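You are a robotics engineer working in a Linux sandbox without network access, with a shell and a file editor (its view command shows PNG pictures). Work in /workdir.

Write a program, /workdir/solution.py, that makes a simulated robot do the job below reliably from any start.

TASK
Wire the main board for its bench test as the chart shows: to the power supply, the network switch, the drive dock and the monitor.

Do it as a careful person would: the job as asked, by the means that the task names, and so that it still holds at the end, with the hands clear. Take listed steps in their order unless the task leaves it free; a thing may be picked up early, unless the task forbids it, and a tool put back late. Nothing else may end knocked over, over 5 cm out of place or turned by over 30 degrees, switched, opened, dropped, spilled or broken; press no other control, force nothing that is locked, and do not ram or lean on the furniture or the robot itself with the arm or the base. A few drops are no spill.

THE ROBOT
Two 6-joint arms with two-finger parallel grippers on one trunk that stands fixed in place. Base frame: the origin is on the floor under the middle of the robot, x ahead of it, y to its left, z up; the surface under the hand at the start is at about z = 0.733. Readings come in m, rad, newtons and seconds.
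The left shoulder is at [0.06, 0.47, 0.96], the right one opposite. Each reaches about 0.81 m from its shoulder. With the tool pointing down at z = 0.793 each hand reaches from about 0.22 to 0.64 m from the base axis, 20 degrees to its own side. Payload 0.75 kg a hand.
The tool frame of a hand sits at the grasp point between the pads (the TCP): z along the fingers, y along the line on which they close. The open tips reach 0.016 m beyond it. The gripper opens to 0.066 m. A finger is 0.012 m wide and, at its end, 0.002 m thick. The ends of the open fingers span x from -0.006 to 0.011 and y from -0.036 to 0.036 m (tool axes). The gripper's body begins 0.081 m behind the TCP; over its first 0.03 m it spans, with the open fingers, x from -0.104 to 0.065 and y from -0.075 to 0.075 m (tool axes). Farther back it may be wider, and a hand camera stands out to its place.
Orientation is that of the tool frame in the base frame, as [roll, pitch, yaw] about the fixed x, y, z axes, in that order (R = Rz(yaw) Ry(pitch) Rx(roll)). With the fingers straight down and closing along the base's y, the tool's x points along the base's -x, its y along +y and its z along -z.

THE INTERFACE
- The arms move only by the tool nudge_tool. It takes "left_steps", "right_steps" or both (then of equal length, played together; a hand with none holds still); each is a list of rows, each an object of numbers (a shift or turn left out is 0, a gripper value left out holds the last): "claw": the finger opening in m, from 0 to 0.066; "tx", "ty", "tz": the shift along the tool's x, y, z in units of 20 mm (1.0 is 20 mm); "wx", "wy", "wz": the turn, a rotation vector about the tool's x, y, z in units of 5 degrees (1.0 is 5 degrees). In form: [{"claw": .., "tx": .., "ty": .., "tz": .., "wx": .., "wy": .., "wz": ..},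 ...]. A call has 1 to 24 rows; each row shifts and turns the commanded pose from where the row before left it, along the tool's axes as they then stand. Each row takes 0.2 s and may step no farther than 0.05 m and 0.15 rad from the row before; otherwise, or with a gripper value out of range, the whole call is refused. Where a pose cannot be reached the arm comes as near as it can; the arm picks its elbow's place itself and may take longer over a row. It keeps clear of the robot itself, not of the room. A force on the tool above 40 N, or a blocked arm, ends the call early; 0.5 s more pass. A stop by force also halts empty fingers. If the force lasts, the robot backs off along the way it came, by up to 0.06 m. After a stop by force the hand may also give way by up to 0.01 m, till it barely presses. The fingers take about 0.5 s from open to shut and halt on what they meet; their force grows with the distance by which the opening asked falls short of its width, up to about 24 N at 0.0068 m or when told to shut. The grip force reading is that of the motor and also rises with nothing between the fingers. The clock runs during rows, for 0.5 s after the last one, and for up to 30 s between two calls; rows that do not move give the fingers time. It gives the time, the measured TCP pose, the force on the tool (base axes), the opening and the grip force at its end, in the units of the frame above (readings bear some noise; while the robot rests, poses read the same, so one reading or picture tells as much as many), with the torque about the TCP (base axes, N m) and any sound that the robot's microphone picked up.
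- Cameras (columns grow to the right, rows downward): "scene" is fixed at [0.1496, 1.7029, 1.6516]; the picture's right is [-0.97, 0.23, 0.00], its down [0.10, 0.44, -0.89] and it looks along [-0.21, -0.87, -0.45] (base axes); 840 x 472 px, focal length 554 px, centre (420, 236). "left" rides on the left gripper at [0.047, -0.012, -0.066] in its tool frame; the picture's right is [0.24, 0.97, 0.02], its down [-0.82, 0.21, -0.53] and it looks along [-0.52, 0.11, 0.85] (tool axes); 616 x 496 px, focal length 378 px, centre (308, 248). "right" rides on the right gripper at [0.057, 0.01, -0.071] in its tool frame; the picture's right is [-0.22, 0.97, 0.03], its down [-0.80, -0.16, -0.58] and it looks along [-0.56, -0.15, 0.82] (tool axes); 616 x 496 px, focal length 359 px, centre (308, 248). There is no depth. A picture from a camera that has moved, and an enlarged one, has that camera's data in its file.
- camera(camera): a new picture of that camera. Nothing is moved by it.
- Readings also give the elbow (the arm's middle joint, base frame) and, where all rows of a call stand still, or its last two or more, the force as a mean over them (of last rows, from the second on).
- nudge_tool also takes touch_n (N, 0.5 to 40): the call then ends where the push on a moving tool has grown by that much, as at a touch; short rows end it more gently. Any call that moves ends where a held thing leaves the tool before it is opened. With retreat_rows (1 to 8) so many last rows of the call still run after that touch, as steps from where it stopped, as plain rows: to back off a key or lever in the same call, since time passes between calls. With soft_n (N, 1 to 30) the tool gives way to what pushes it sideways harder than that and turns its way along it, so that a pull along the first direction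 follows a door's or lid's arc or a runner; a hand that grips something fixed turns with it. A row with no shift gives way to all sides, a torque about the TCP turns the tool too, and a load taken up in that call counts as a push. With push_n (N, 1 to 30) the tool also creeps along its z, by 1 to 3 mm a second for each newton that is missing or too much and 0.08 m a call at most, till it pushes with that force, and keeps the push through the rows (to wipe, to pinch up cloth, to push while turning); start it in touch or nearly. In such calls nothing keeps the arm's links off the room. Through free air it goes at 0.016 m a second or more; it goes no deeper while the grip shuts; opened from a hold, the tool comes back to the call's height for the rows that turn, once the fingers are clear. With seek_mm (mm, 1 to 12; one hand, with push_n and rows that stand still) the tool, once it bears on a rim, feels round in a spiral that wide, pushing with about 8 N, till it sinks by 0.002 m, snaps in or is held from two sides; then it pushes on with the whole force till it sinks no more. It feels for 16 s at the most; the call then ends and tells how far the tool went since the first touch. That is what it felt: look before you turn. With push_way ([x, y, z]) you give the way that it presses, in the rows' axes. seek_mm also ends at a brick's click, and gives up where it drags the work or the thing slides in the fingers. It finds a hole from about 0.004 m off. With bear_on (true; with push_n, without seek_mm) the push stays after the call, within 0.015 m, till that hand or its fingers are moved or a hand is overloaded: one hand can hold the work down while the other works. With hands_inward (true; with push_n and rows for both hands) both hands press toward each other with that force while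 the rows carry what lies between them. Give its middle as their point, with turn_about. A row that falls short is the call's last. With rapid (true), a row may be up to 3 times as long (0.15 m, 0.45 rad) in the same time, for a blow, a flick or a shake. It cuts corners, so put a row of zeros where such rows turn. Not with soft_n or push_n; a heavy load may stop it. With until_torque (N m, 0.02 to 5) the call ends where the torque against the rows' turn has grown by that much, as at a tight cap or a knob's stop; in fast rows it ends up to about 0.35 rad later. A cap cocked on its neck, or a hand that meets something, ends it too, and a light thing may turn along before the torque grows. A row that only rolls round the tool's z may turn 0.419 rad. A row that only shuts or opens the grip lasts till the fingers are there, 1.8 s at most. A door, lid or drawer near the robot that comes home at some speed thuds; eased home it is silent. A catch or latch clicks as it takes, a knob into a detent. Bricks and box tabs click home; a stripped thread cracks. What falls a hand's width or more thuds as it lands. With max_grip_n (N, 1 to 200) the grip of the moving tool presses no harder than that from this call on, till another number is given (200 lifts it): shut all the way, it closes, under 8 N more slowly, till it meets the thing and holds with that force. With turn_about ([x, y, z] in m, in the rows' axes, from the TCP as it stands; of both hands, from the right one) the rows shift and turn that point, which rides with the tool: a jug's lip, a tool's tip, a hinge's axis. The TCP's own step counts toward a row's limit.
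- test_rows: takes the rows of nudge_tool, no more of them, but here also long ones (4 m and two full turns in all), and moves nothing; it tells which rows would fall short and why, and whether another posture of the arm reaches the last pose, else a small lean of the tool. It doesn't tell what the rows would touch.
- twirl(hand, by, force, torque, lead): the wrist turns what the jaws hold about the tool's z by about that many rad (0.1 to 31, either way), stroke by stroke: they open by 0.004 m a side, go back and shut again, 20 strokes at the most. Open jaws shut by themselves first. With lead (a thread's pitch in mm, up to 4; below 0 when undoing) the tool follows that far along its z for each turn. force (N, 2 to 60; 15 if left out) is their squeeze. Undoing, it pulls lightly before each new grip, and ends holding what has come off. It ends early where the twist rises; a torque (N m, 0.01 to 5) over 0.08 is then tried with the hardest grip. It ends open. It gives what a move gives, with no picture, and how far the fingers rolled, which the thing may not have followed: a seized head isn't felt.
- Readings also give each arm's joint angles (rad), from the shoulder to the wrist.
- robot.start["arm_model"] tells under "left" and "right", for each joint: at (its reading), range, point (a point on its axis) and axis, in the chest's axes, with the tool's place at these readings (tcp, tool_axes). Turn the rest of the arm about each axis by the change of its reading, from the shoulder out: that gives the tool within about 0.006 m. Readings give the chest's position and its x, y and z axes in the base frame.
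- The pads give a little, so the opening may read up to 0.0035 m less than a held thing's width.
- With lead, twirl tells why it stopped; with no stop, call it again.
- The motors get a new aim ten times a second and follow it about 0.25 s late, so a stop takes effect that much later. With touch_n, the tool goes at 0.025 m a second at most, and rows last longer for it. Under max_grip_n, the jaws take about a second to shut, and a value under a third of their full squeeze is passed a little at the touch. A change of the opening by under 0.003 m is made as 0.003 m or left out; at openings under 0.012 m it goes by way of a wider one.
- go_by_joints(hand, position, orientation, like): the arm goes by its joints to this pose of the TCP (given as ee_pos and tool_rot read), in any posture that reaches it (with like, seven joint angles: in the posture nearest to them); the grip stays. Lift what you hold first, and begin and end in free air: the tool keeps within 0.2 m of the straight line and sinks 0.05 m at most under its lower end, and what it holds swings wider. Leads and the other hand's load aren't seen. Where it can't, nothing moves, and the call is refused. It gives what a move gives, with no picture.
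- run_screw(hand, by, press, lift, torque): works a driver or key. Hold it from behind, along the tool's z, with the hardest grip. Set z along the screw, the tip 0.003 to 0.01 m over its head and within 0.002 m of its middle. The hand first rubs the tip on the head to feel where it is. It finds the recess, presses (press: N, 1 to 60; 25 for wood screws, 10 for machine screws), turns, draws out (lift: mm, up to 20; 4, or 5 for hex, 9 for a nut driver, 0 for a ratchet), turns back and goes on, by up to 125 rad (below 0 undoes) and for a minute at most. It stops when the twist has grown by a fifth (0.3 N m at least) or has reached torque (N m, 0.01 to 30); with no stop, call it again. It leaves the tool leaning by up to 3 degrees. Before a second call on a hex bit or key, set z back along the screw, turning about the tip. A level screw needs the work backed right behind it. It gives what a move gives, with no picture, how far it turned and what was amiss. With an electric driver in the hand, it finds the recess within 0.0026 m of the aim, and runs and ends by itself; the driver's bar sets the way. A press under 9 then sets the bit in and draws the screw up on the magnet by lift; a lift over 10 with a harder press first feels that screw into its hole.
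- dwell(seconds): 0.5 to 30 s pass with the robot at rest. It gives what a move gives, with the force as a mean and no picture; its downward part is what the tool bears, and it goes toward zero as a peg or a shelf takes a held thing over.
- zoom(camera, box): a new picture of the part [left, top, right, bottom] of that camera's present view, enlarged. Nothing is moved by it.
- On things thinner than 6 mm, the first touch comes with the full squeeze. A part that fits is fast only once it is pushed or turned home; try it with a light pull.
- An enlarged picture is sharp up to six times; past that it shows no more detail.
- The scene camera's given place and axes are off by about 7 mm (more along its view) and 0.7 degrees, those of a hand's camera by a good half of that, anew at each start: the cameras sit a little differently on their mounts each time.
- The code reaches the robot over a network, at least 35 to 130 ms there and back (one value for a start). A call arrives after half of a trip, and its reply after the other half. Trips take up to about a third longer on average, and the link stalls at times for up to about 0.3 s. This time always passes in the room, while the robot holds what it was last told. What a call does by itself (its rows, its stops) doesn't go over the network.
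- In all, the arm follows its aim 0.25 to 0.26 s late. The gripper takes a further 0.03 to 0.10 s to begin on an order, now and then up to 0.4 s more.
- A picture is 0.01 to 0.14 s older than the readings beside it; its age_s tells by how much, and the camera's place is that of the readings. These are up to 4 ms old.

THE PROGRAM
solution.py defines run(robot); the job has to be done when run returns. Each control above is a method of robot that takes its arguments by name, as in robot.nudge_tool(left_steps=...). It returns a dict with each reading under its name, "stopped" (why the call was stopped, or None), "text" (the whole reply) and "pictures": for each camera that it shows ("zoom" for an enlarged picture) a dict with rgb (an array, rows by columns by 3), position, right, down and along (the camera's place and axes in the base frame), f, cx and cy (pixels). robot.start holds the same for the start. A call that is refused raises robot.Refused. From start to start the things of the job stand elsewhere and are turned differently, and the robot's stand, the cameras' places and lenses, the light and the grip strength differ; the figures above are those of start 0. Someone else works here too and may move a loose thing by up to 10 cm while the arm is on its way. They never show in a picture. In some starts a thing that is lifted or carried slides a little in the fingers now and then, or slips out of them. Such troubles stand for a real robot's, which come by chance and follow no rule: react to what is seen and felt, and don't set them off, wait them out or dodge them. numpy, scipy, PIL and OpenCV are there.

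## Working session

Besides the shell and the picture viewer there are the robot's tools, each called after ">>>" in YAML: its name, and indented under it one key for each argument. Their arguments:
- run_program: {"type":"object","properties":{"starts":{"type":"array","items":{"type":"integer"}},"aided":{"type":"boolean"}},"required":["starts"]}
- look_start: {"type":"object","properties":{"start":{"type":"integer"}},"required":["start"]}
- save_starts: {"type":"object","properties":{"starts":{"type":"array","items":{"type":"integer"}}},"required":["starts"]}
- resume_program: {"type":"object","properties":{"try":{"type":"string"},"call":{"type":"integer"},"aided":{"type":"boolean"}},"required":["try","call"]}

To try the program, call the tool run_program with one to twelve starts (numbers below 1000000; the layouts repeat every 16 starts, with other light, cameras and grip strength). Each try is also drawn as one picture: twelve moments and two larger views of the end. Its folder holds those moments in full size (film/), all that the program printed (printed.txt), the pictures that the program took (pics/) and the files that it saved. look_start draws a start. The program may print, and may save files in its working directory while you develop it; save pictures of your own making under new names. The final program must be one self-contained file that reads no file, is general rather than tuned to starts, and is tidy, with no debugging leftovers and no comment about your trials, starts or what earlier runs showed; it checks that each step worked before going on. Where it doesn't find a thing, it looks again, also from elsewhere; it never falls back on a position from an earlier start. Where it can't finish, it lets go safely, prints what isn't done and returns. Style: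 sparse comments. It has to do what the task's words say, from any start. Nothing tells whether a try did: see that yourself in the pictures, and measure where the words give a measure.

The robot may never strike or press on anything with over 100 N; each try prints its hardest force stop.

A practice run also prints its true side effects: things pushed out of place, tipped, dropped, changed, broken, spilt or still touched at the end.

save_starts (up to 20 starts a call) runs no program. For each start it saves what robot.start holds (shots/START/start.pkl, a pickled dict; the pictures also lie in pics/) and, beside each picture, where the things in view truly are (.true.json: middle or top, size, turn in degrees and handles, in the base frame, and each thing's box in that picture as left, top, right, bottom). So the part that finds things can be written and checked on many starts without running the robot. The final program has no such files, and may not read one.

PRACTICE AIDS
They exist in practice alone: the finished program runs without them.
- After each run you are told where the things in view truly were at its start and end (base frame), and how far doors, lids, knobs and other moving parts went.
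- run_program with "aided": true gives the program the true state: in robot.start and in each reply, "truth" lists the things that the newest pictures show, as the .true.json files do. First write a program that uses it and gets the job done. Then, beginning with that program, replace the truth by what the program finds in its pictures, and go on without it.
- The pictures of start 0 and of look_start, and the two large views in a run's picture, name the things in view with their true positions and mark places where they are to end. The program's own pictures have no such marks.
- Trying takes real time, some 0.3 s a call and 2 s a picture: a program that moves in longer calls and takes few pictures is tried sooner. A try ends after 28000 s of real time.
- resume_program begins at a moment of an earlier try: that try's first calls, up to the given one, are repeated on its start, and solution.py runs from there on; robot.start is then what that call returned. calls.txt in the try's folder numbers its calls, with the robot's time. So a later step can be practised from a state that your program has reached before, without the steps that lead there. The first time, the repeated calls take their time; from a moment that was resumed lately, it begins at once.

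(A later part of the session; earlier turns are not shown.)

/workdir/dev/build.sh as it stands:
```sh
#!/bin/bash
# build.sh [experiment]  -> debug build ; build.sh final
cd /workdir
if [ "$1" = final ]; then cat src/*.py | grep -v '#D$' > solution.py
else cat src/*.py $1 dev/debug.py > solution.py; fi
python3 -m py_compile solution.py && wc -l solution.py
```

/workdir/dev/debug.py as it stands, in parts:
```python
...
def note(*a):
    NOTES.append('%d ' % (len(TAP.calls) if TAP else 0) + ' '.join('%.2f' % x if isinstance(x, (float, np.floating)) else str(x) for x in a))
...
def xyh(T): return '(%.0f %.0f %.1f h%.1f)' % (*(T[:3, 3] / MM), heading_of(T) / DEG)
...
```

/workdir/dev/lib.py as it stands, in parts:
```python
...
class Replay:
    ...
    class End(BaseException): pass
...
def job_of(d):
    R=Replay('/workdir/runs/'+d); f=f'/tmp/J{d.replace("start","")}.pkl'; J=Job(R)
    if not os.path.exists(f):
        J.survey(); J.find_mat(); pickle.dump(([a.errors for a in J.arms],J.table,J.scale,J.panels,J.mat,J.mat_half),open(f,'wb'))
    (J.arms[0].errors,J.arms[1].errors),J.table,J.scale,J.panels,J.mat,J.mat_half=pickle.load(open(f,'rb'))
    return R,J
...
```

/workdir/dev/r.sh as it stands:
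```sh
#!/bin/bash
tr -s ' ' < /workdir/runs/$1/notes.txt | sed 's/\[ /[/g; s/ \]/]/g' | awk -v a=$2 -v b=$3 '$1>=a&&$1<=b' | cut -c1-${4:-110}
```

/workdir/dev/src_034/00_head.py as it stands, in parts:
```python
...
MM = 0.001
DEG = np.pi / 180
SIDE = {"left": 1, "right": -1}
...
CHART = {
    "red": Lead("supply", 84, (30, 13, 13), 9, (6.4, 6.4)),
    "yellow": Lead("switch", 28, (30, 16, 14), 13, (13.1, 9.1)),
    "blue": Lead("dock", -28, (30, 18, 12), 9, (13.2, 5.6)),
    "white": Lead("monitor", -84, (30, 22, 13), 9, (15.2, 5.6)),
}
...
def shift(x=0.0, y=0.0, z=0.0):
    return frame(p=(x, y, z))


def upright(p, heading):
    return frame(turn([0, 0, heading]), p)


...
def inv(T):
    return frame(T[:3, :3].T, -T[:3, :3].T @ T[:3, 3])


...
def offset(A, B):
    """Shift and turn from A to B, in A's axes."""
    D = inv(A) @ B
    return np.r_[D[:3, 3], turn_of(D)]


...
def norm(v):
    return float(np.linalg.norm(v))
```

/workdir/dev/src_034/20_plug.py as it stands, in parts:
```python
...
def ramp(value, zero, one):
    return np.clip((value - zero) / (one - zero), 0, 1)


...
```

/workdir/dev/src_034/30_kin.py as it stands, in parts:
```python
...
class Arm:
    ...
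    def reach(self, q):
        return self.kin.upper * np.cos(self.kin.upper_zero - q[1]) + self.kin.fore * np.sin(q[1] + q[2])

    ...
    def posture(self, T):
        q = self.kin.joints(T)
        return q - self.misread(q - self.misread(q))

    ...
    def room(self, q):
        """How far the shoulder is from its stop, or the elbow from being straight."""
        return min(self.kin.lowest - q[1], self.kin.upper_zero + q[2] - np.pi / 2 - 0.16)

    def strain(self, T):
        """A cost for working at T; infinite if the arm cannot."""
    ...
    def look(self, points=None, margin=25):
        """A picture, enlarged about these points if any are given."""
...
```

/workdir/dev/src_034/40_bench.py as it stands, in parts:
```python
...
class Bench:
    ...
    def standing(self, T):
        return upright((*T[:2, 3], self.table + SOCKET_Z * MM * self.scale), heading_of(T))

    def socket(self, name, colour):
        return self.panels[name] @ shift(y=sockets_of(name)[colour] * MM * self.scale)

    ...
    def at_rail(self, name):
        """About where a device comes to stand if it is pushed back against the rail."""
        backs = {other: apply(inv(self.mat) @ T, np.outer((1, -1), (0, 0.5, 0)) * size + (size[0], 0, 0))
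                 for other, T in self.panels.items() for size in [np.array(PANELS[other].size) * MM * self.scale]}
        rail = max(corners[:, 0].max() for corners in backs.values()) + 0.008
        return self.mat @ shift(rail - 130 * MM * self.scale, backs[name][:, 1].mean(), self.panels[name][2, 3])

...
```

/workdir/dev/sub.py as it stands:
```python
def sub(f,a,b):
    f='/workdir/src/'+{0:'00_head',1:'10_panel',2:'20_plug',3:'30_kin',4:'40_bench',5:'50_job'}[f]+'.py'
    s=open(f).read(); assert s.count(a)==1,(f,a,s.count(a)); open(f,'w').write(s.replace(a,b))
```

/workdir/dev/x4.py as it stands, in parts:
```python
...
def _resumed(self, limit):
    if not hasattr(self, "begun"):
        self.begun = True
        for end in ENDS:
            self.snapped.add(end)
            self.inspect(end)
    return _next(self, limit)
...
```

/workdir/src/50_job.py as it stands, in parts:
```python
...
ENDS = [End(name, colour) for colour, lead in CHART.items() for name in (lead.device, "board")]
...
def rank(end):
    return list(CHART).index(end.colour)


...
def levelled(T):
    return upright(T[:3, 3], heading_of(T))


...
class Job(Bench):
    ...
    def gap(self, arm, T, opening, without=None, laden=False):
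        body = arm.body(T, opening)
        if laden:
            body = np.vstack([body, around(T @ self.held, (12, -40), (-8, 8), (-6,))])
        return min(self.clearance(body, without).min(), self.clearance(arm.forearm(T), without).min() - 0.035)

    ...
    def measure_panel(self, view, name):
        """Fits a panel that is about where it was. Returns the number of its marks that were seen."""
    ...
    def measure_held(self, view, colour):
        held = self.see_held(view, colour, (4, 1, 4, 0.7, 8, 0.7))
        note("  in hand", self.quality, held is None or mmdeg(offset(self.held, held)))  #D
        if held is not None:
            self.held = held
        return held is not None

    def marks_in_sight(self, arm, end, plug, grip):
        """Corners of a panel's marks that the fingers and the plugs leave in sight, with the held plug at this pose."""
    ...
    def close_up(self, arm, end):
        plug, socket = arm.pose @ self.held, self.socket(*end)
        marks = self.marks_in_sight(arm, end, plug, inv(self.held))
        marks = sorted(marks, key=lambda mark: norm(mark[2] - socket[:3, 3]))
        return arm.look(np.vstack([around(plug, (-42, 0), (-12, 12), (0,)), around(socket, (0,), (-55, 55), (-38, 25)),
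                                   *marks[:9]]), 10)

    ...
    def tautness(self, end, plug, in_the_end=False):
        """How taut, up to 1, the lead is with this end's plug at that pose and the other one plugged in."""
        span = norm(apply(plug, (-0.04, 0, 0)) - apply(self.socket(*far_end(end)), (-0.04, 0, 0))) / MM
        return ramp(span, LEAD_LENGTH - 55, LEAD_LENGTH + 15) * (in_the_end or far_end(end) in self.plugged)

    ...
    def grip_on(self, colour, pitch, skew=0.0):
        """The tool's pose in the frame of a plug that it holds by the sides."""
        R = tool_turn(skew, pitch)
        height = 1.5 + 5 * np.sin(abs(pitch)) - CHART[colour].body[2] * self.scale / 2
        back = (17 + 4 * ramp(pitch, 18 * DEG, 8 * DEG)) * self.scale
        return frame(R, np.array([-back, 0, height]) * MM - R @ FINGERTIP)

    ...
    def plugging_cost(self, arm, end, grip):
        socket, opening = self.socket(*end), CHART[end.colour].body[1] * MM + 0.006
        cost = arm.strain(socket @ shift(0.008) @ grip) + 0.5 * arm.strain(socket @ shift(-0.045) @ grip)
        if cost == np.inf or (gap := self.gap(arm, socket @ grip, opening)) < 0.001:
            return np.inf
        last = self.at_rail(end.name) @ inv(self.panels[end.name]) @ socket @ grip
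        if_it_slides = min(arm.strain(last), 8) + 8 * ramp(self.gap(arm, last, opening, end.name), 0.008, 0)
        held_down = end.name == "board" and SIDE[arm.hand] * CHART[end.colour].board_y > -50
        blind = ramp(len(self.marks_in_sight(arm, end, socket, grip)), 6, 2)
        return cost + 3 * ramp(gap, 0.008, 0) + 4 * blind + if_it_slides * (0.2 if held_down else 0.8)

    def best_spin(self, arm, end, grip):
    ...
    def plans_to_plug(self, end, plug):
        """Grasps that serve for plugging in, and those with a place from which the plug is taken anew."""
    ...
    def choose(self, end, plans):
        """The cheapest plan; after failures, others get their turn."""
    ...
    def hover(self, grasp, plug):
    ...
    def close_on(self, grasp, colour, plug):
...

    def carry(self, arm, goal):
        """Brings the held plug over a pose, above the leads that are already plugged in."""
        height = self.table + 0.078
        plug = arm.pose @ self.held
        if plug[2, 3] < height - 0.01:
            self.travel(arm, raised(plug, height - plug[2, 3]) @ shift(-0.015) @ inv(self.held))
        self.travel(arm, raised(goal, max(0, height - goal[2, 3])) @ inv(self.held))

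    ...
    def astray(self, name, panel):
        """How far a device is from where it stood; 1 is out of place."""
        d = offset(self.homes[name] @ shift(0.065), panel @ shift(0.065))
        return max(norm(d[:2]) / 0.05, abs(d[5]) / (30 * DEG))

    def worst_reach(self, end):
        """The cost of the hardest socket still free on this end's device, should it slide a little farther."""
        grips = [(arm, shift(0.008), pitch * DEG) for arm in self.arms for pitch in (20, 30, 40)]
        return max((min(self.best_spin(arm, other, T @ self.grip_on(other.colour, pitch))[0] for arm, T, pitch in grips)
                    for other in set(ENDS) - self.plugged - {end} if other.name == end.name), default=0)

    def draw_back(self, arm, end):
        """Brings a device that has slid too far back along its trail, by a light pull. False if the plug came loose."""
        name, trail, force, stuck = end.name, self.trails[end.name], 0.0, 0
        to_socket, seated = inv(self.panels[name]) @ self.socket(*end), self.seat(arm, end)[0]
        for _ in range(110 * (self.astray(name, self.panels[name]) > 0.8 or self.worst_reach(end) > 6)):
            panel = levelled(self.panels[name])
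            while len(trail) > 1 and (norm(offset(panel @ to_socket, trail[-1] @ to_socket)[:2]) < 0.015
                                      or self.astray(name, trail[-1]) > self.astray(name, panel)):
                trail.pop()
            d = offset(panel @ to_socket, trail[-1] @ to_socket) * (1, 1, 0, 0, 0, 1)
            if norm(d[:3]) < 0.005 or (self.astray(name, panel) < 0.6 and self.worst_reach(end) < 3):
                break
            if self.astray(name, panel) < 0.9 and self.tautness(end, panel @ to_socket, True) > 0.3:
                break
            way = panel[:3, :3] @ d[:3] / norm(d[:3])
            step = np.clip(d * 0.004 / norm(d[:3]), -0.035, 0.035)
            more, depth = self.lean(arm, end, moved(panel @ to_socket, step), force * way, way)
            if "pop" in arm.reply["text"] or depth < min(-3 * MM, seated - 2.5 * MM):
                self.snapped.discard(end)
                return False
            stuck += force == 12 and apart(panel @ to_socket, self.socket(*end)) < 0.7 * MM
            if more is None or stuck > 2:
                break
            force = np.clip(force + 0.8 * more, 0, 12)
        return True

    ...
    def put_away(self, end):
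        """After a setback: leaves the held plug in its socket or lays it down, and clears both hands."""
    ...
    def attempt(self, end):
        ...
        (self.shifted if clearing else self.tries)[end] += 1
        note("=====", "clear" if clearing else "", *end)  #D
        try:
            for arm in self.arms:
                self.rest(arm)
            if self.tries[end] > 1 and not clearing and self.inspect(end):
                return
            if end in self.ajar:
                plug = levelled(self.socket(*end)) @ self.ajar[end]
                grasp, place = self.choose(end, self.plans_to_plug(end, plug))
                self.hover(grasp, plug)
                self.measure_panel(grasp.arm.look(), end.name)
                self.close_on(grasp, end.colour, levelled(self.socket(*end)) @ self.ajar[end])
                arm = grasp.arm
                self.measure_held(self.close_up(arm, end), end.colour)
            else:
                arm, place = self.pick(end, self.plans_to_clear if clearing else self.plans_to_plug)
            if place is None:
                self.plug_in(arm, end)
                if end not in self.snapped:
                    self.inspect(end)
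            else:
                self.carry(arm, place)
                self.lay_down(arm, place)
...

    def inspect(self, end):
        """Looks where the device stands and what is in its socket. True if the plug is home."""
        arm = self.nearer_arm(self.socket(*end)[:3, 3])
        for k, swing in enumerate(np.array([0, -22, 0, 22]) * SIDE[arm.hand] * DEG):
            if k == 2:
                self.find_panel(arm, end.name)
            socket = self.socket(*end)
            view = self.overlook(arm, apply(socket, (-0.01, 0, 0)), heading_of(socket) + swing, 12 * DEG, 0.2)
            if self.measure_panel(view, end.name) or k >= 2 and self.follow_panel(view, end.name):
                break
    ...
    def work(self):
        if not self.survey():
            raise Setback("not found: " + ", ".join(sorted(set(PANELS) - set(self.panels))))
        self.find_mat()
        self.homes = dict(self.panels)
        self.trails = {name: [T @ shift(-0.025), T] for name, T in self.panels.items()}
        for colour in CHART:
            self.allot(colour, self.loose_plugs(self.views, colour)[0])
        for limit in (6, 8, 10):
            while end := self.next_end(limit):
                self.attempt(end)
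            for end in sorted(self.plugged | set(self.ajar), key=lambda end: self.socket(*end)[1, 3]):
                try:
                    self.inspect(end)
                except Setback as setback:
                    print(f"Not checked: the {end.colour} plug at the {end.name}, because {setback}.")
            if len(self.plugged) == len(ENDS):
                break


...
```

>>> run_program:
  starts: [1008,1009,1011,1013,1015,1016,1017,1018,1019,1023]

```text
start 1008: the program ran to its end; ended at 909 s after 961 calls; force stops 0; side effects: none; picture: runs/035_start1008/film.png
truly, at the start (base frame, m): red lead middle [0.308, 0.162, 0.735]; red plug middle [0.397, 0.229, 0.74], turned -92.0 degrees; red plug middle [0.442, 0.159, 0.74], turned -63.0 degrees; yellow lead middle [0.392, 0.048, 0.737]; yellow plug middle [0.519, 0.085, 0.74], turned -100.0 degrees; yellow plug middle [0.496, 0.054, 0.74], turned -83.0 degrees; blue lead middle [0.301, -0.038, 0.737]; blue plug middle [0.414, -0.027, 0.74], turned -118.0 degrees; blue plug middle [0.407, -0.128, 0.739], turned -117.0 degrees; white lead middle [0.362, -0.32, 0.736]; white plug middle [0.494, -0.302, 0.74], turned -92.0 degrees; white plug middle [0.457, -0.39, 0.74], turned -108.0 degrees; drive dock middle [0.594, -0.279, 0.794], turned -87.0 degrees; test monitor middle [0.59, -0.427, 0.833], turned -95.0 degrees; main board test rig middle [0.588, -0.082, 0.76], turned -90.0 degrees; network switch middle [0.626, 0.112, 0.77], turned -92.0 degrees
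truly, at the end (base frame, m): red lead middle [0.434, 0.152, 0.755]; red plug middle [0.526, 0.301, 0.777], turned -95.0 degrees; red plug middle [0.523, -0.002, 0.777], turned -89.0 degrees; yellow lead middle [0.434, 0.029, 0.754]; yellow plug middle [0.566, 0.121, 0.777], turned -95.0 degrees; yellow plug middle [0.529, -0.057, 0.777], turned -88.0 degrees; blue lead middle [0.416, -0.189, 0.754]; white lead middle [0.421, -0.289, 0.752]; white plug middle [0.514, -0.42, 0.777], turned -96.0 degrees; test monitor middle [0.592, -0.427, 0.833], turned -95.0 degrees; wireless card middle [0.569, 0.494, 0.746], turned -95.0 degrees; bench power supply middle [0.6, 0.292, 0.796], turned -97.0 degrees; green memory card middle [0.577, 0.574, 0.746], turned -95.0 degrees; drive dock middle [0.607, -0.274, 0.794], turned -95.0 degrees; clock coin cell middle [0.635, 0.493, 0.746], turned -95.0 degrees

start 1009: the program ran to its end; ended at 1037 s after 1047 calls; force stops 0; side effects: none; picture: runs/035_start1009/film.png
truly, at the start (base frame, m): red lead middle [0.274, 0.239, 0.735]; red plug middle [0.382, 0.298, 0.741], turned -80.0 degrees; red plug middle [0.399, 0.21, 0.741], turned -86.0 degrees; yellow lead middle [0.334, 0.068, 0.739]; yellow plug middle [0.479, 0.12, 0.741], turned -80.0 degrees; yellow plug middle [0.42, 0.012, 0.741], turned -84.0 degrees; blue lead middle [0.282, -0.053, 0.737]; blue plug middle [0.382, -0.047, 0.74], turned -119.0 degrees; blue plug middle [0.402, -0.116, 0.74], turned -91.0 degrees; white lead middle [0.325, -0.256, 0.737]; white plug middle [0.455, -0.277, 0.741], turned -122.0 degrees; white plug middle [0.397, -0.351, 0.741], turned -102.0 degrees; test monitor middle [0.557, -0.396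, 0.831], turned -97.0 degrees; drive dock middle [0.585, -0.263, 0.793], turned -96.0 degrees; main board test rig middle [0.582, -0.062, 0.761], turned -100.0 degrees; network switch middle [0.608, 0.134, 0.77], turned -107.0 degrees
truly, at the end (base frame, m): red lead middle [0.451, 0.181, 0.757]; red plug middle [0.551, 0.305, 0.777], turned -116.0 degrees; red plug middle [0.534, 0.024, 0.777], turned -95.0 degrees; yellow lead middle [0.434, 0.068, 0.754]; yellow plug middle [0.559, 0.127, 0.777], turned -96.0 degrees; yellow plug middle [0.533, -0.028, 0.777], turned -94.0 degrees; blue lead middle [0.41, -0.155, 0.755]; blue plug middle [0.529, -0.081, 0.777], turned -92.0 degrees; white lead middle [0.412, -0.249, 0.754]; white plug middle [0.526, -0.133, 0.777], turned -93.0 degrees; white plug middle [0.5, -0.391, 0.777], turned -96.0 degrees; test monitor middle [0.575, -0.399, 0.831], turned -96.0 degrees; wireless card middle [0.566, 0.524, 0.748], turned -96.0 degrees; drive dock middle [0.59, -0.264, 0.793], turned -96.0 degrees; bench power supply middle [0.614, 0.271, 0.796], turned -119.0 degrees; green memory card middle [0.575, 0.603, 0.747], turned -96.0 degrees

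start 1011: the program ran to its end; ended at 905 s after 985 calls; force stops 0; side effects: none; picture: runs/035_start1011/film.png
truly, at the start (base frame, m): red lead middle [0.316, 0.214, 0.745]; red plug middle [0.352, 0.298, 0.748], turned -55.0 degrees; red plug middle [0.419, 0.307, 0.748], turned -46.0 degrees; yellow lead middle [0.293, 0.061, 0.745]; yellow plug middle [0.406, 0.116, 0.749], turned -85.0 degrees; yellow plug middle [0.418, 0.006, 0.749], turned -96.0 degrees; blue lead middle [0.319, -0.148, 0.746]; blue plug middle [0.406, -0.09, 0.748], turned -77.0 degrees; blue plug middle [0.439, -0.127, 0.75], turned -88.0 degrees; white lead middle [0.346, -0.119, 0.746]; white plug middle [0.478, -0.125, 0.748], turned -144.0 degrees; white plug middle [0.409, -0.236, 0.748], turned -115.0 degrees; bench power supply middle [0.474, 0.412, 0.804], turned -91.0 degrees; network switch middle [0.554, 0.242, 0.778], turned -86.0 degrees; drive dock middle [0.559, -0.153, 0.801], turned -87.0 degrees; main board test rig middle [0.555, 0.038, 0.769], turned -81.0 degrees
truly, at the end (base frame, m): red lead middle [0.373, 0.247, 0.767]; red plug middle [0.41, 0.415, 0.785], turned -90.0 degrees; red plug middle [0.499, 0.1, 0.785], turned -88.0 degrees; yellow lead middle [0.386, 0.136, 0.761]; yellow plug middle [0.49, 0.238, 0.785], turned -85.0 degrees; blue lead middle [0.407, -0.108, 0.76]; white lead middle [0.419, -0.19, 0.769]; white plug middle [0.532, -0.311, 0.784], turned 94.0 degrees; bench power supply middle [0.482, 0.413, 0.804], turned -92.0 degrees; wireless card middle [0.426, 0.606, 0.755], turned -85.0 degrees; clock coin cell middle [0.491, 0.616, 0.755], turned -85.0 degrees; green memory card middle [0.428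, 0.676, 0.754], turned -76.0 degrees; test monitor middle [0.608, -0.305, 0.839], turned -85.0 degrees; network switch middle [0.565, 0.244, 0.778], turned -85.0 degrees; orange board link middle [0.559, 0.636, 0.757], turned -85.0 degrees; square processor middle [0.483, 0.701, 0.755], turned -89.0 degrees

start 1013: the program ran to its end; ended at 825 s after 909 calls; force stops 0; side effects: none; picture: runs/035_start1013/film.png
truly, at the start (base frame, m): red lead middle [0.259, 0.346, 0.739]; red plug middle [0.394, 0.38, 0.742], turned -87.0 degrees; red plug middle [0.357, 0.302, 0.742], turned -92.0 degrees; yellow lead middle [0.301, 0.212, 0.739]; yellow plug middle [0.383, 0.142, 0.743], turned -169.0 degrees; yellow plug middle [0.369, 0.11, 0.743], turned -123.0 degrees; blue lead middle [0.301, -0.183, 0.741]; blue plug middle [0.357, -0.127, 0.742], turned -45.0 degrees; blue plug middle [0.439, -0.125, 0.742], turned -48.0 degrees; white lead middle [0.261, -0.248, 0.739]; white plug middle [0.376, -0.28, 0.742], turned -120.0 degrees; white plug middle [0.351, -0.333, 0.742], turned -119.0 degrees; drive dock middle [0.57, -0.173, 0.798], turned -84.0 degrees; test monitor middle [0.583, -0.317, 0.838], turned -87.0 degrees; main board test rig middle [0.545, 0.024, 0.764], turned -81.0 degrees; network switch middle [0.554, 0.232, 0.773], turned -87.0 degrees
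truly, at the end (base frame, m): red lead middle [0.37, 0.232, 0.759]; red plug middle [0.468, 0.372, 0.78], turned -85.0 degrees; yellow lead middle [0.365, 0.129, 0.756]; yellow plug middle [0.477, 0.228, 0.78], turned -87.0 degrees; yellow plug middle [0.48, 0.045, 0.781], turned -86.0 degrees; blue lead middle [0.382, -0.074, 0.757]; blue plug middle [0.484, -0.012, 0.78], turned -83.0 degrees; blue plug middle [0.497, -0.174, 0.781], turned -87.0 degrees; white lead middle [0.394, -0.202, 0.757]; white plug middle [0.505, -0.321, 0.781], turned -87.0 degrees; bench power supply middle [0.543, 0.377, 0.801], turned -87.0 degrees; clock coin cell middle [0.495, 0.6, 0.749], turned -87.0 degrees; test monitor middle [0.585, -0.317, 0.838], turned -87.0 degrees; green memory card middle [0.426, 0.671, 0.748], turned -87.0 degrees; network switch middle [0.556, 0.233, 0.773], turned -87.0 degrees; square processor middle [0.489, 0.682, 0.749], turned -71.0 degrees

start 1015: the program ran to its end; ended at 969 s after 1165 calls; force stops 1, the hardest at 40 N; side effects: none; picture: runs/035_start1015/film.png
truly, at the start (base frame, m): red lead middle [0.268, 0.197, 0.729]; red plug middle [0.391, 0.221, 0.734], turned -100.0 degrees; red plug middle [0.376, 0.133, 0.734], turned -99.0 degrees; yellow lead middle [0.381, 0.261, 0.731]; yellow plug middle [0.484, 0.197, 0.734], turned -158.0 degrees; yellow plug middle [0.435, 0.158, 0.734], turned -153.0 degrees; blue lead middle [0.303, -0.092, 0.73]; blue plug middle [0.414, -0.122, 0.733], turned -125.0 degrees; blue plug middle [0.378, -0.203, 0.733], turned -131.0 degrees; white lead middle [0.356, -0.294, 0.73]; white plug middle [0.493, -0.299, 0.734], turned -117.0 degrees; white plug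 middle [0.439, -0.358, 0.734], turned -94.0 degrees; drive dock middle [0.556, -0.17, 0.786], turned -93.0 degrees; network switch middle [0.593, 0.225, 0.763], turned -82.0 degrees; test monitor middle [0.601, -0.335, 0.824], turned -92.0 degrees; main board test rig middle [0.601, 0.009, 0.754], turned -95.0 degrees
truly, at the end (base frame, m): red lead middle [0.434, 0.23, 0.749]; red plug middle [0.543, 0.373, 0.769], turned -73.0 degrees; red plug middle [0.525, 0.097, 0.77], turned -89.0 degrees; yellow lead middle [0.427, 0.136, 0.747]; yellow plug middle [0.549, 0.237, 0.77], turned -91.0 degrees; yellow plug middle [0.53, 0.045, 0.77], turned -88.0 degrees; blue lead middle [0.408, -0.091, 0.746]; blue plug middle [0.532, -0.009, 0.77], turned -85.0 degrees; blue plug middle [0.507, -0.177, 0.769], turned -90.0 degrees; white lead middle [0.433, -0.198, 0.753]; white plug middle [0.536, -0.061, 0.77], turned -86.0 degrees; white plug middle [0.531, -0.334, 0.77], turned -92.0 degrees; wireless card middle [0.522, 0.583, 0.741], turned -92.0 degrees; bench power supply middle [0.612, 0.391, 0.789], turned -76.0 degrees; test monitor middle [0.606, -0.336, 0.824], turned -92.0 degrees; drive dock middle [0.582, -0.178, 0.786], turned -90.0 degrees

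start 1016: the program ran to its end; ended at 1621 s after 1745 calls; force stops 1, the hardest at 40 N; side effects: none; picture: runs/035_start1016/film.png
truly, at the start (base frame, m): red lead middle [0.303, 0.374, 0.74]; red plug middle [0.422, 0.441, 0.744], turned -73.0 degrees; red plug middle [0.413, 0.324, 0.744], turned -103.0 degrees; yellow lead middle [0.375, 0.204, 0.74]; yellow plug middle [0.47, 0.283, 0.744], turned -65.0 degrees; yellow plug middle [0.508, 0.177, 0.744], turned -88.0 degrees; blue lead middle [0.363, 0.028, 0.74]; blue plug middle [0.507, -0.003, 0.743], turned -128.0 degrees; blue plug middle [0.422, -0.052, 0.743], turned -103.0 degrees; white lead middle [0.422, -0.245, 0.74]; white plug middle [0.421, -0.101, 0.744], turned -26.0 degrees; white plug middle [0.537, -0.185, 0.744], turned -26.0 degrees; network switch middle [0.581, 0.325, 0.773], turned -74.0 degrees; bench power supply middle [0.539, 0.506, 0.799], turned -81.0 degrees; main board test rig middle [0.608, 0.129, 0.764], turned -79.0 degrees; drive dock middle [0.663, -0.056, 0.797], turned -85.0 degrees
truly, at the end (base frame, m): red lead middle [0.417, 0.358, 0.759]; red plug middle [0.489, 0.519, 0.78], turned -86.0 degrees; red plug middle [0.522, 0.211, 0.78], turned -86.0 degrees; yellow lead middle [0.418, 0.231, 0.756]; yellow plug middle [0.532, 0.324, 0.78], turned -80.0 degrees; yellow plug middle [0.531, 0.158, 0.78], turned -85.0 degrees; blue lead middle [0.454, -0.007, 0.757]; blue plug middle [0.536, 0.104, 0.78], turned -80.0 degrees; blue plug middle [0.59, -0.065, 0.78], turned -84.0 degrees; white lead middle [0.447, -0.141, 0.75]; white plug middle [0.459, 0.034, 0.745], turned -43.0 degrees; white plug middle [0.606, -0.216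, 0.78], turned -84.0 degrees; bench power supply middle [0.562, 0.52, 0.799], turned -89.0 degrees; network switch middle [0.605, 0.337, 0.773], turned -81.0 degrees; wireless card middle [0.475, 0.689, 0.75], turned -84.0 degrees; clock coin cell middle [0.539, 0.701, 0.75], turned -84.0 degrees
Not done: the white lead is not plugged into the board.

start 1017: the program ran to its end; ended at 917 s after 1019 calls; force stops 0; side effects: none; picture: runs/035_start1017/film.png
truly, at the start (base frame, m): red lead middle [0.291, 0.345, 0.731]; red plug middle [0.4, 0.363, 0.734], turned -111.0 degrees; red plug middle [0.405, 0.265, 0.734], turned -115.0 degrees; yellow lead middle [0.263, 0.12, 0.731]; yellow plug middle [0.353, 0.236, 0.735], turned -49.0 degrees; yellow plug middle [0.367, 0.136, 0.735], turned -45.0 degrees; blue lead middle [0.329, -0.073, 0.731]; blue plug middle [0.349, 0.048, 0.734], turned -19.0 degrees; blue plug middle [0.439, -0.002, 0.734], turned -40.0 degrees; white lead middle [0.317, -0.223, 0.731]; white plug middle [0.39, -0.203, 0.735], turned -126.0 degrees; white plug middle [0.443, -0.191, 0.734], turned -58.0 degrees; bench power supply middle [0.465, 0.454, 0.789], turned -73.0 degrees; network switch middle [0.501, 0.31, 0.763], turned -86.0 degrees; drive dock middle [0.534, -0.096, 0.787], turned -84.0 degrees; main board test rig middle [0.534, 0.098, 0.754], turned -78.0 degrees
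truly, at the end (base frame, m): red lead middle [0.352, 0.307, 0.751]; red plug middle [0.417, 0.466, 0.77], turned -81.0 degrees; yellow lead middle [0.36, 0.209, 0.747]; yellow plug middle [0.466, 0.305, 0.77], turned -85.0 degrees; blue lead middle [0.371, -0.012, 0.747]; blue plug middle [0.489, -0.083, 0.77], turned -86.0 degrees; white lead middle [0.388, -0.12, 0.749]; white plug middle [0.483, 0.014, 0.771], turned -87.0 degrees; white plug middle [0.498, -0.238, 0.77], turned -90.0 degrees; bench power supply middle [0.488, 0.474, 0.789], turned -84.0 degrees; network switch middle [0.539, 0.311, 0.763], turned -86.0 degrees; wireless card middle [0.406, 0.672, 0.741], turned -86.0 degrees; test monitor middle [0.574, -0.234, 0.824], turned -86.0 degrees; green memory card middle [0.401, 0.752, 0.741], turned -86.0 degrees; orange board link middle [0.539, 0.701, 0.743], turned -86.0 degrees; square processor middle [0.467, 0.756, 0.741], turned -86.0 degrees

start 1018: the program ran to its end; ended at 802 s after 888 calls; force stops 0; side effects: none; picture: runs/035_start1018/film.png
truly, at the start (base frame, m): red lead middle [0.301, 0.283, 0.749]; red plug middle [0.444, 0.283, 0.753], turned -102.0 degrees; red plug middle [0.376, 0.197, 0.753], turned -109.0 degrees; yellow lead middle [0.291, 0.015, 0.75]; yellow plug middle [0.401, 0.066, 0.754], turned -105.0 degrees; yellow plug middle [0.416, -0.058, 0.754], turned -83.0 degrees; blue lead middle [0.339, -0.17, 0.749]; blue plug middle [0.444, -0.097, 0.753], turned -69.0 degrees; blue plug middle [0.465, -0.207, 0.753], turned -90.0 degrees; white lead middle [0.347, -0.33, 0.749]; white plug middle [0.458, -0.274, 0.753], turned -88.0 degrees; white plug middle [0.46, -0.341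, 0.753], turned -66.0 degrees; drive dock middle [0.568, -0.251, 0.807], turned -94.0 degrees; main board test rig middle [0.577, -0.06, 0.774], turned -100.0 degrees; network switch middle [0.592, 0.166, 0.783], turned -114.0 degrees; test monitor middle [0.576, -0.401, 0.845], turned -94.0 degrees
truly, at the end (base frame, m): red lead middle [0.426, 0.17, 0.772]; red plug middle [0.505, 0.333, 0.79], turned -80.0 degrees; red plug middle [0.531, 0.021, 0.79], turned -95.0 degrees; yellow lead middle [0.422, 0.073, 0.767]; yellow plug middle [0.529, -0.033, 0.79], turned -94.0 degrees; blue lead middle [0.406, -0.158, 0.767]; blue plug middle [0.523, -0.086, 0.79], turned -94.0 degrees; blue plug middle [0.513, -0.249, 0.79], turned -94.0 degrees; white lead middle [0.409, -0.262, 0.769]; white plug middle [0.52, -0.139, 0.79], turned -94.0 degrees; white plug middle [0.503, -0.397, 0.79], turned -94.0 degrees; bench power supply middle [0.576, 0.343, 0.809], turned -82.0 degrees; wireless card middle [0.532, 0.519, 0.76], turned -94.0 degrees; test monitor middle [0.58, -0.402, 0.845], turned -94.0 degrees; green memory card middle [0.537, 0.599, 0.759], turned -94.0 degrees; drive dock middle [0.589, -0.254, 0.807], turned -94.0 degrees

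start 1019: the program ran to its end; ended at 952 s after 1028 calls; force stops 1, the hardest at 40 N; side effects: none; picture: runs/035_start1019/film.png
truly, at the start (base frame, m): red lead middle [0.308, 0.409, 0.734]; red plug middle [0.449, 0.373, 0.738], turned -123.0 degrees; red plug middle [0.351, 0.3, 0.738], turned -126.0 degrees; yellow lead middle [0.293, 0.201, 0.734]; yellow plug middle [0.414, 0.217, 0.738], turned -112.0 degrees; yellow plug middle [0.402, 0.128, 0.738], turned -99.0 degrees; blue lead middle [0.265, 0.054, 0.734]; blue plug middle [0.374, 0.007, 0.737], turned -130.0 degrees; blue plug middle [0.341, -0.043, 0.737], turned -127.0 degrees; white lead middle [0.295, -0.249, 0.734]; white plug middle [0.399, -0.199, 0.738], turned -92.0 degrees; white plug middle [0.411, -0.239, 0.738], turned -58.0 degrees; drive dock middle [0.572, -0.146, 0.793], turned -89.0 degrees; network switch middle [0.567, 0.293, 0.768], turned -92.0 degrees; main board test rig middle [0.583, 0.052, 0.759], turned -85.0 degrees; test monitor middle [0.614, -0.295, 0.832], turned -88.0 degrees
truly, at the end (base frame, m): red lead middle [0.413, 0.278, 0.759]; red plug middle [0.481, 0.446, 0.775], turned -90.0 degrees; red plug middle [0.513, 0.12, 0.775], turned -87.0 degrees; yellow lead middle [0.4, 0.163, 0.751]; yellow plug middle [0.499, 0.281, 0.775], turned -84.0 degrees; yellow plug middle [0.52, 0.066, 0.775], turned -86.0 degrees; blue lead middle [0.409, -0.075, 0.751]; blue plug middle [0.523, 0.01, 0.775], turned -84.0 degrees; white lead middle [0.439, -0.184, 0.757]; white plug middle [0.528, -0.044, 0.775], turned -85.0 degrees; bench power supply middle [0.555, 0.445, 0.795], turned -92.0 degrees; wireless card middle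 [0.436, 0.613, 0.744], turned -85.0 degrees; clock coin cell middle [0.501, 0.624, 0.744], turned -85.0 degrees; network switch middle [0.575, 0.288, 0.768], turned -85.0 degrees; green memory card middle [0.434, 0.698, 0.744], turned -103.0 degrees; test monitor middle [0.632, -0.297, 0.832], turned -85.0 degrees

start 1023: the program ran to its end; ended at 1028 s after 1061 calls; force stops 1, the hardest at 40 N; side effects: none; picture: runs/035_start1023/film.png
truly, at the start (base frame, m): red lead middle [0.331, 0.204, 0.74]; red plug middle [0.401, 0.31, 0.743], turned -54.0 degrees; red plug middle [0.453, 0.237, 0.743], turned -54.0 degrees; yellow lead middle [0.353, 0.175, 0.742]; yellow plug middle [0.449, 0.112, 0.744], turned -153.0 degrees; yellow plug middle [0.422, 0.079, 0.744], turned -118.0 degrees; blue lead middle [0.382, -0.033, 0.74]; blue plug middle [0.497, -0.01, 0.743], turned -145.0 degrees; blue plug middle [0.461, -0.168, 0.743], turned -133.0 degrees; white lead middle [0.31, -0.323, 0.739]; white plug middle [0.372, -0.195, 0.743], turned -64.0 degrees; white plug middle [0.45, -0.334, 0.743], turned -63.0 degrees; drive dock middle [0.617, -0.169, 0.797], turned -91.0 degrees; network switch middle [0.567, 0.268, 0.773], turned -82.0 degrees; bench power supply middle [0.535, 0.414, 0.8], turned -73.0 degrees; test monitor middle [0.655, -0.315, 0.836], turned -84.0 degrees
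truly, at the end (base frame, m): red lead middle [0.406, 0.252, 0.76]; red plug middle [0.483, 0.419, 0.78], turned -77.0 degrees; red plug middle [0.506, 0.107, 0.78], turned -78.0 degrees; yellow lead middle [0.41, 0.146, 0.756]; yellow plug middle [0.517, 0.265, 0.78], turned -83.0 degrees; yellow plug middle [0.521, 0.055, 0.78], turned -78.0 degrees; blue lead middle [0.443, -0.125, 0.756]; blue plug middle [0.533, 0.001, 0.78], turned -75.0 degrees; blue plug middle [0.565, -0.183, 0.78], turned -84.0 degrees; white lead middle [0.464, -0.206, 0.76]; white plug middle [0.547, -0.051, 0.78], turned -75.0 degrees; white plug middle [0.58, -0.323, 0.78], turned -84.0 degrees; bench power supply middle [0.555, 0.432, 0.8], turned -80.0 degrees; wireless card middle [0.457, 0.579, 0.75], turned -91.0 degrees; green memory card middle [0.441, 0.662, 0.749], turned -84.0 degrees; network switch middle [0.593, 0.273, 0.773], turned -84.0 degrees
```

```bash
cd /workdir && cp solution.py dev/final_035.py; ls runs/035_start1016; head -3 runs/035_start1016/calls.txt; awk '{printf "%s", ($4=="camera"? " "$1"C":($4=="zoom"?"z":($4=="go_by_joints"?"J":".")))}' runs/035_start1016/calls.txt | sed -E 's/(\.z){6,}/(zzz)/g; s/\.{4,}/~/g' | tr ' ' '\n' | awk '$1+0>850' | tr '\n' ' '; cat dev/pp.py
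```

```text
calls.txt
film
film.png
pics
printed.txt
solution.py
1 1.2 s go_by_joints
2 3.3 s go_by_joints
3 6.3 s nudge_tool
950C.J. 954C...zz.z...z~ 987C...(zzz)~J.. 1044Cz.J. 1049C...zz.. 1057C~ 1078C...zz.z...z~J.. 1125Cz.J.. 1131C...zz.z...z~J. 1167Cz.J.. 1173C...zz.z...z~J. 1207Cz.J.. 1213C...zz.z...z~J. 1249Cz.J.. 1255C...zz.z...z~J. 1290Cz.J.. 1296C...zz..z...z~ 1332Cz. 1335Cz.J. 1340Cz. 1343Cz. 1346Cz. 1349Cz. 1352Cz.J. 1357Cz.J. 1362C...zz...z...z~J. 1398Cz.J.. 1404C...zz.z~z~ 1438Cz. 1441Cz.J. 1446Cz. 1449Cz. 1452Cz. 1455Cz. 1458Cz.J. 1463Cz. 1466C...zz.z...z~ 1487C..(zzz)z~J.. 1544Cz. 1547C...zz...z...z~ 1565C...(zzz).(zzz).(zzz).(zzz).(zzz)~J. 1721Cz. 1724Cz.J.. 1730Cz. 1733Cz. 1736Cz. 1739Cz. 1742Cz.J # python3 dev/pp.py RUN cols scale start:call,call ...
import sys,glob,os,numpy as np,cv2
from PIL import Image
from show import grid,picfiles
ims=[]
if os.path.exists('v/a.png'): os.remove('v/a.png')
for a in sys.argv[4:]:
    s,ks=a.split(':'); F=picfiles(f'runs/{sys.argv[1]}_start{s}')
    for k in map(int,ks.split(',')):
        k=min(j for j in F if j>=k); im=np.ascontiguousarray(np.array(Image.open(F[k]).convert('RGB'))[::-1,::-1]); im=cv2.resize(im,(616,496))
        cv2.putText(im,f'{s}:{k}',(5,28),0,1,(0,255,0),2); ims.append(im)
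grid(ims,int(sys.argv[2]),'v/a.png',float(sys.argv[3]))
```

```bash
cd /workdir && rm -f v/a.png; python3 dev/pp.py 035 4 0.5 1016:1049,1057,1078,1131,1173,1466,1487,1565
```

```text
(no output)
```

View /workdir/v/a.png

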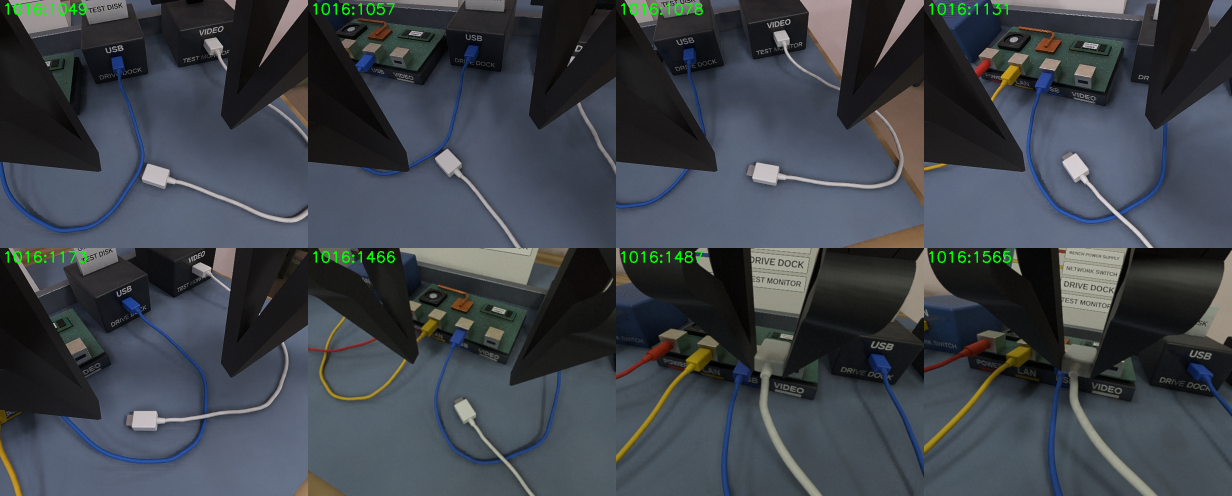

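```bash
cd /workdir && dev/build.sh dev/x4.py
```

```text
2173 solution.py
```

>>> resume_program:
  try: "035_start1016"
  call: 1049

```text
start 1016: the program ran to its end; ended at 1637 s after 622 calls; force stops 1, the hardest at 40 N; side effects: none; picture: runs/036_start1016/film.png
truly, at the start (base frame, m): red lead middle [0.303, 0.374, 0.74]; red plug middle [0.422, 0.441, 0.744], turned -73.0 degrees; red plug middle [0.413, 0.324, 0.744], turned -103.0 degrees; yellow lead middle [0.375, 0.204, 0.74]; yellow plug middle [0.47, 0.283, 0.744], turned -65.0 degrees; yellow plug middle [0.508, 0.177, 0.744], turned -88.0 degrees; blue lead middle [0.363, 0.028, 0.74]; blue plug middle [0.507, -0.003, 0.743], turned -128.0 degrees; blue plug middle [0.422, -0.052, 0.743], turned -103.0 degrees; white lead middle [0.422, -0.245, 0.74]; white plug middle [0.421, -0.101, 0.744], turned -26.0 degrees; white plug middle [0.537, -0.185, 0.744], turned -26.0 degrees; network switch middle [0.581, 0.325, 0.773], turned -74.0 degrees; bench power supply middle [0.539, 0.506, 0.799], turned -81.0 degrees; main board test rig middle [0.608, 0.129, 0.764], turned -79.0 degrees; drive dock middle [0.663, -0.056, 0.797], turned -85.0 degrees
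truly, at the end (base frame, m): red lead middle [0.425, 0.348, 0.761]; red plug middle [0.489, 0.519, 0.78], turned -86.0 degrees; red plug middle [0.525, 0.195, 0.78], turned -81.0 degrees; yellow lead middle [0.423, 0.224, 0.756]; yellow plug middle [0.532, 0.324, 0.78], turned -80.0 degrees; yellow plug middle [0.537, 0.143, 0.78], turned -81.0 degrees; blue lead middle [0.458, -0.016, 0.757]; blue plug middle [0.547, 0.09, 0.78], turned -77.0 degrees; blue plug middle [0.59, -0.065, 0.78], turned -84.0 degrees; white lead middle [0.435, -0.177, 0.749]; white plug middle [0.44, -0.025, 0.745], turned -54.0 degrees; white plug middle [0.606, -0.217, 0.78], turned -84.0 degrees; bench power supply middle [0.562, 0.52, 0.799], turned -89.0 degrees; network switch middle [0.605, 0.337, 0.773], turned -81.0 degrees; wireless card middle [0.475, 0.689, 0.75], turned -84.0 degrees; clock coin cell middle [0.539, 0.701, 0.75], turned -84.0 degrees
Not done: the white lead is not plugged into the board.
```

```bash
cd /workdir && cp dev/final_035.py solution.py; dev/r.sh 036_start1016 40 2000 110 | grep -E "plan|SETBACK|slide|draw|PLUGGED|'board'|hold|lookout|!" | cut -c1-150 | head -50
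```

```text
40 {'dock': '(608 -67 781.3 h5.7)', 'board': '(534 114 781.3 h3.2)', 'monitor': '(623 -219 781.3 h5.7)', 'swit
74 {'dock': '(608 -68 781.3 h5.7)', 'board': '(534 113 781.3 h3.2)', 'monitor': '(622 -220 781.3 h5.6)', 'swit
110 plan right cost 11.92 pitch 20.00 open 31.81 place (441 -2 745.8 h3.0)
120 draw out right 0.10 (431 -91 745.2 h63.7) [400.42 -154.78 754.98] [375.99 -204.99 762.98]
138 plan right cost 12.20 pitch 20.00 open 31.81 place (441 -2 745.8 h3.0)
188 plan right cost 16.43 pitch 20.00 open 31.81 place (441 -2 745.8 h3.0)
232 plan right cost 21.83 pitch 25.00 open 31.81 place (439 28 745.8 h3.0)
272 plan left cost 14.15 pitch 25.00 open 40.81 
294 lookout [-40.4 16.5 47.6] 14
344 SETBACK the plug did not go home
360 plan left cost 11.65 pitch 35.00 open 40.81 
379 lookout [-53.7 45. 36.6] 16
475 SETBACK the plug could not be lined up
491 SETBACK the plug lies where it cannot be taken
524 SETBACK the plug lies where it cannot be taken
533 draw out right 0.10 (499 27 745.4 h35.9) [437.9 -33.62 755.59] [392.25 -78.47 763.59]
556 SETBACK the plug lies where it cannot be taken
588 SETBACK the plug lies where it cannot be taken
597 SETBACK the plug lies where it cannot be taken
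622 PLUGGED 7 dict_values([10])
```

```bash
cd /workdir && dev/r.sh 036_start1016 294 345 100 | grep -E " f |line|!" | awk 'NR%3==0' | cut -c1-100; dev/r.sh 036_start1016 379 476 100 | grep -E " f |line|!" | awk 'NR%5==0'| cut -c1-100; cd dev; cat > t2.py <<'E'
exec(open('lib.py').read())
R,J=job_of('032_start120')
J.panels['board']=J.standing(upright((.534,.113,0),3.2*DEG)); J.panels['dock']=J.standing(upright((.608,-.068,0),5.7*DEG)); J.panels['monitor']=J.standing(upright((.622,-.22,0),5.6*DEG))
end=End('board','white'); J.plugged=set(ENDS)-{end}; S=J.socket(*end); print(xyh(S),xyh(J.at_rail('board')),J.tautness(end,S))
for arm in J.arms:
  for p in (20,30,35,40,45,50,55,60):
    g=J.grip_on('white',p*DEG); T=S@shift(.008)@g; q=arm.posture(T); L=J.at_rail('board')@inv(J.panels['board'])@S@g
    print(arm.hand[0],p,'cost %.1f room %.2f rail room %.2f gap %.0f marks %d cam %.0f'%(J.plugging_cost(arm,end,g),arm.room(q),arm.room(arm.posture(L)),J.gap(arm,S@g,.028)/MM,len(J.marks_in_sight(arm,end,S,g)),(g@arm.mount)[2,3]/MM+6))
E
python3 t2.py
```

```text
303 line 0.96 11 [-4. 0.2 -1.6 -0. 0.3 -0.1]
309 f 0 [-8 11 1] 0.96 6 [-8.7 -1.5 0.2 0. -0.2] dev [0.1 -0.5 -0.2] slip -0.05 side 0.00
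315 f 3 [-3 -1 2] 0.94 6 [-8.7 -1.6 0.1 -0.1 -0.3] dev [0. -0.2 -0.3] slip -0.06 side 1.05
321 f 5 [-3 -4 0] 0.88 12 [-7.2 -0.2 -0.1 -0.1 -0.4] dev [0.1 -0.6 -0.2] slip -0.14 side 2.22
327 f 7 [-13 8 0] 0.84 12 [-6.9 -0.1 0.3 -0.1 -0.9] dev [2.4 -0.6 0.4] slip -0.22 side 1.45
333 f 4 [-2 -4 2] 0.86 6 [-6.8 -0.6 0.3 0. -0.3] dev [11.3 6.5 1.8] slip -0.22 side 0.37
339 f 6 [-14 11 1] 0.88 6 [-6.8 -0.4 0.3 -0.2 -1.3] dev [14.8 5. 3.1] slip -0.22 side 0.40
344 f 5 [-13 11 1] 0.98 12 [-6.7 -0.4 0.6 -0.2 -1.7] dev [23.5 5.4 5.8] slip -0.17 side 0.05
393 f 1 [-9 12 4] 0.89 16 [-10.7 -1.3 -0.2 0.3 0.1] dev [13.1 11.1 2.2] slip 0.29 side 0.00
403 f 1 [-10 13 3] 0.91 16 [-10.7 -1.3 -0.2 0.1 0.] dev [14.2 10.2 2.5] slip 0.22 side 0.00
413 f 1 [-9 12 4] 0.89 16 [-10.7 -1.3 -0.2 0.1 0.] dev [14.1 10.1 2.6] slip 0.24 side 0.00
424 f 1 [-10 12 4] 0.80 8 [-11.9 -1.2 0.4 0.3 -0.3] dev [15.4 9.1 3.2] slip 0.20 side 0.00
435 line 0.62 15 [-9. -2.2 2.4 0.2 0.1 -0.3]
445 line 0.64 7 [-9.1 -2.5 0.3 0. 0.2 -0.5]
455 line 0.70 7 [-8.6 -2.4 -0.8 0.3 -0.1 -0.9]
465 line 0.64 7 [-8.5 -2.3 -0.8 -0.2 0.2 -0.5]
475 line 0.70 7 [-8.4 -2.3 -0.9 0.2 -0.1 -0.5]
(538 34 778.5 h3.2) (604 116 778.5 h4.6) 0.0
l 20 cost 14.0 room 0.05 rail room -0.17 gap 12 marks 3 cam 67
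l 30 cost 9.0 room 0.17 rail room -0.17 gap 12 marks 4 cam 54
l 35 cost 8.5 room 0.20 rail room -0.17 gap 12 marks 4 cam 47
l 40 cost 6.4 room 0.21 rail room -0.03 gap 12 marks 7 cam 40
l 45 cost 6.4 room 0.22 rail room 0.01 gap 13 marks 7 cam 32
l 50 cost 4.2 room 0.21 rail room 0.03 gap 13 marks 5 cam 25
l 55 cost 3.7 room 0.20 rail room 0.04 gap 13 marks 5 cam 17
l 60 cost 2.7 room 0.19 rail room 0.03 gap 14 marks 6 cam 9
r 20 cost inf room -0.18 rail room -0.18 gap 12 marks 2 cam 62
r 30 cost inf room -0.18 rail room -0.18 gap 12 marks 3 cam 49
r 35 cost inf room -0.18 rail room -0.18 gap 12 marks 6 cam 42
r 40 cost inf room -0.03 rail room -0.19 gap 12 marks 7 cam 34
r 45 cost inf room 0.01 rail room -0.21 gap 13 marks 8 cam 26
r 50 cost 5.7 room 0.03 rail room -0.23 gap 13 marks 8 cam 18
r 55 cost 5.2 room 0.04 rail room -0.26 gap 13 marks 9 cam 10
r 60 cost 5.2 room 0.03 rail room -0.28 gap 14 marks 13 cam 2
```

```bash
cd /workdir/dev && python3 - <<'E'
from sub import sub
sub(5,'''        if_it_slides = min(arm.strain(last), 8) + 8 * ramp(self.gap(arm, last, opening, end.name), 0.008, 0)
        held_down = end.name == "board" and SIDE[arm.hand] * CHART[end.colour].board_y > -50
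''','''        held_down = end.name == "board" and SIDE[arm.hand] * CHART[end.colour].board_y > -50
        if_it_slides = min(arm.strain(last), 14 if end.name == "board" and not held_down else 8)
        if_it_slides += 8 * ramp(self.gap(arm, last, opening, end.name), 0.008, 0)
''')
sub(5,'''            panel = levelled(self.panels[name])
            while len(trail) > 1 and (''','''            panel, in_reach = levelled(self.panels[name]), self.worst_reach(end) < 3
            trail[0] = self.homes[name] @ shift(-0.025 if in_reach or rank(end) < 2 else -0.05)
            while len(trail) > 1 and (''')
sub(5,'''            if norm(d[:3]) < 0.005 or (self.astray(name, panel) < 0.6 and self.worst_reach(end) < 3):
                break
            if self.astray(name, panel) < 0.9 and self.tautness(end, panel @ to_socket, True) > 0.3:
                break
''','''            astray, past_home = self.astray(name, panel), offset(self.homes[name], panel)[0] < -0.02
            if norm(d[:3]) < 0.005 or (in_reach and (astray < 0.6 or past_home)) or (past_home and astray > 0.75):
                break
            if astray < 0.9 and self.tautness(end, panel @ to_socket, True) > 0.3:
                break
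''')
sub(5,'''                plug = levelled(self.socket(*end)) @ self.ajar[end]
                grasp, place = self.choose(end, self.plans_to_plug(end, plug))
                self.hover(grasp, plug)
                self.measure_panel(grasp.arm.look(), end.name)
                self.close_on(grasp, end.colour, levelled(self.socket(*end)) @ self.ajar[end])
                arm = grasp.arm
                self.measure_held(self.close_up(arm, end), end.colour)
''','''                arm, place = self.take_in_socket(end), None
''')
sub(5,'''    def carry(self, arm, goal):
''','''    def take_in_socket(self, end):
        plug = levelled(self.socket(*end)) @ self.ajar[end]
        grasp, _ = self.choose(end, self.plans_to_plug(end, plug))
        self.hover(grasp, plug)
        self.measure_panel(grasp.arm.look(), end.name)
        self.close_on(grasp, end.colour, levelled(self.socket(*end)) @ self.ajar[end])
        self.measure_held(self.close_up(grasp.arm, end), end.colour)
        return grasp.arm

    def carry(self, arm, goal):
''')
sub(5,'''    def inspect(self, end):
''','''    def fetch(self, name):
        """Draws a device nearer, by a plug that is already in it, if its free sockets are hard to reach."""
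        handle = max((end for end in self.plugged if end.name == name), key=rank, default=None)
        if handle and self.worst_reach(handle) > 6:
            note("===== fetch", *handle)  #D
            self.plugged.remove(handle)
            self.ajar[handle], self.tries[handle] = np.eye(4), 1
            with suppress(*self.mishaps):
                self.draw_back(self.take_in_socket(handle), handle)
            self.put_away(handle)

    def inspect(self, end):
''')
sub(5,'''                self.attempt(end)
''','''                self.attempt(end)
                if end not in self.plugged and self.tries[end] in (2, 4, 7):
                    self.fetch(end.name)
''')
s=open('x4.py').read().replace('''        self.begun = True
''','''        self.begun = True
        self.homes["board"] = self.standing(upright((.546, .117, 0), 11 * DEG))
''')
open('x5.py','w').write(s)
E
cd .. && dev/build.sh dev/x5.py
```

```text
2193 solution.py
```

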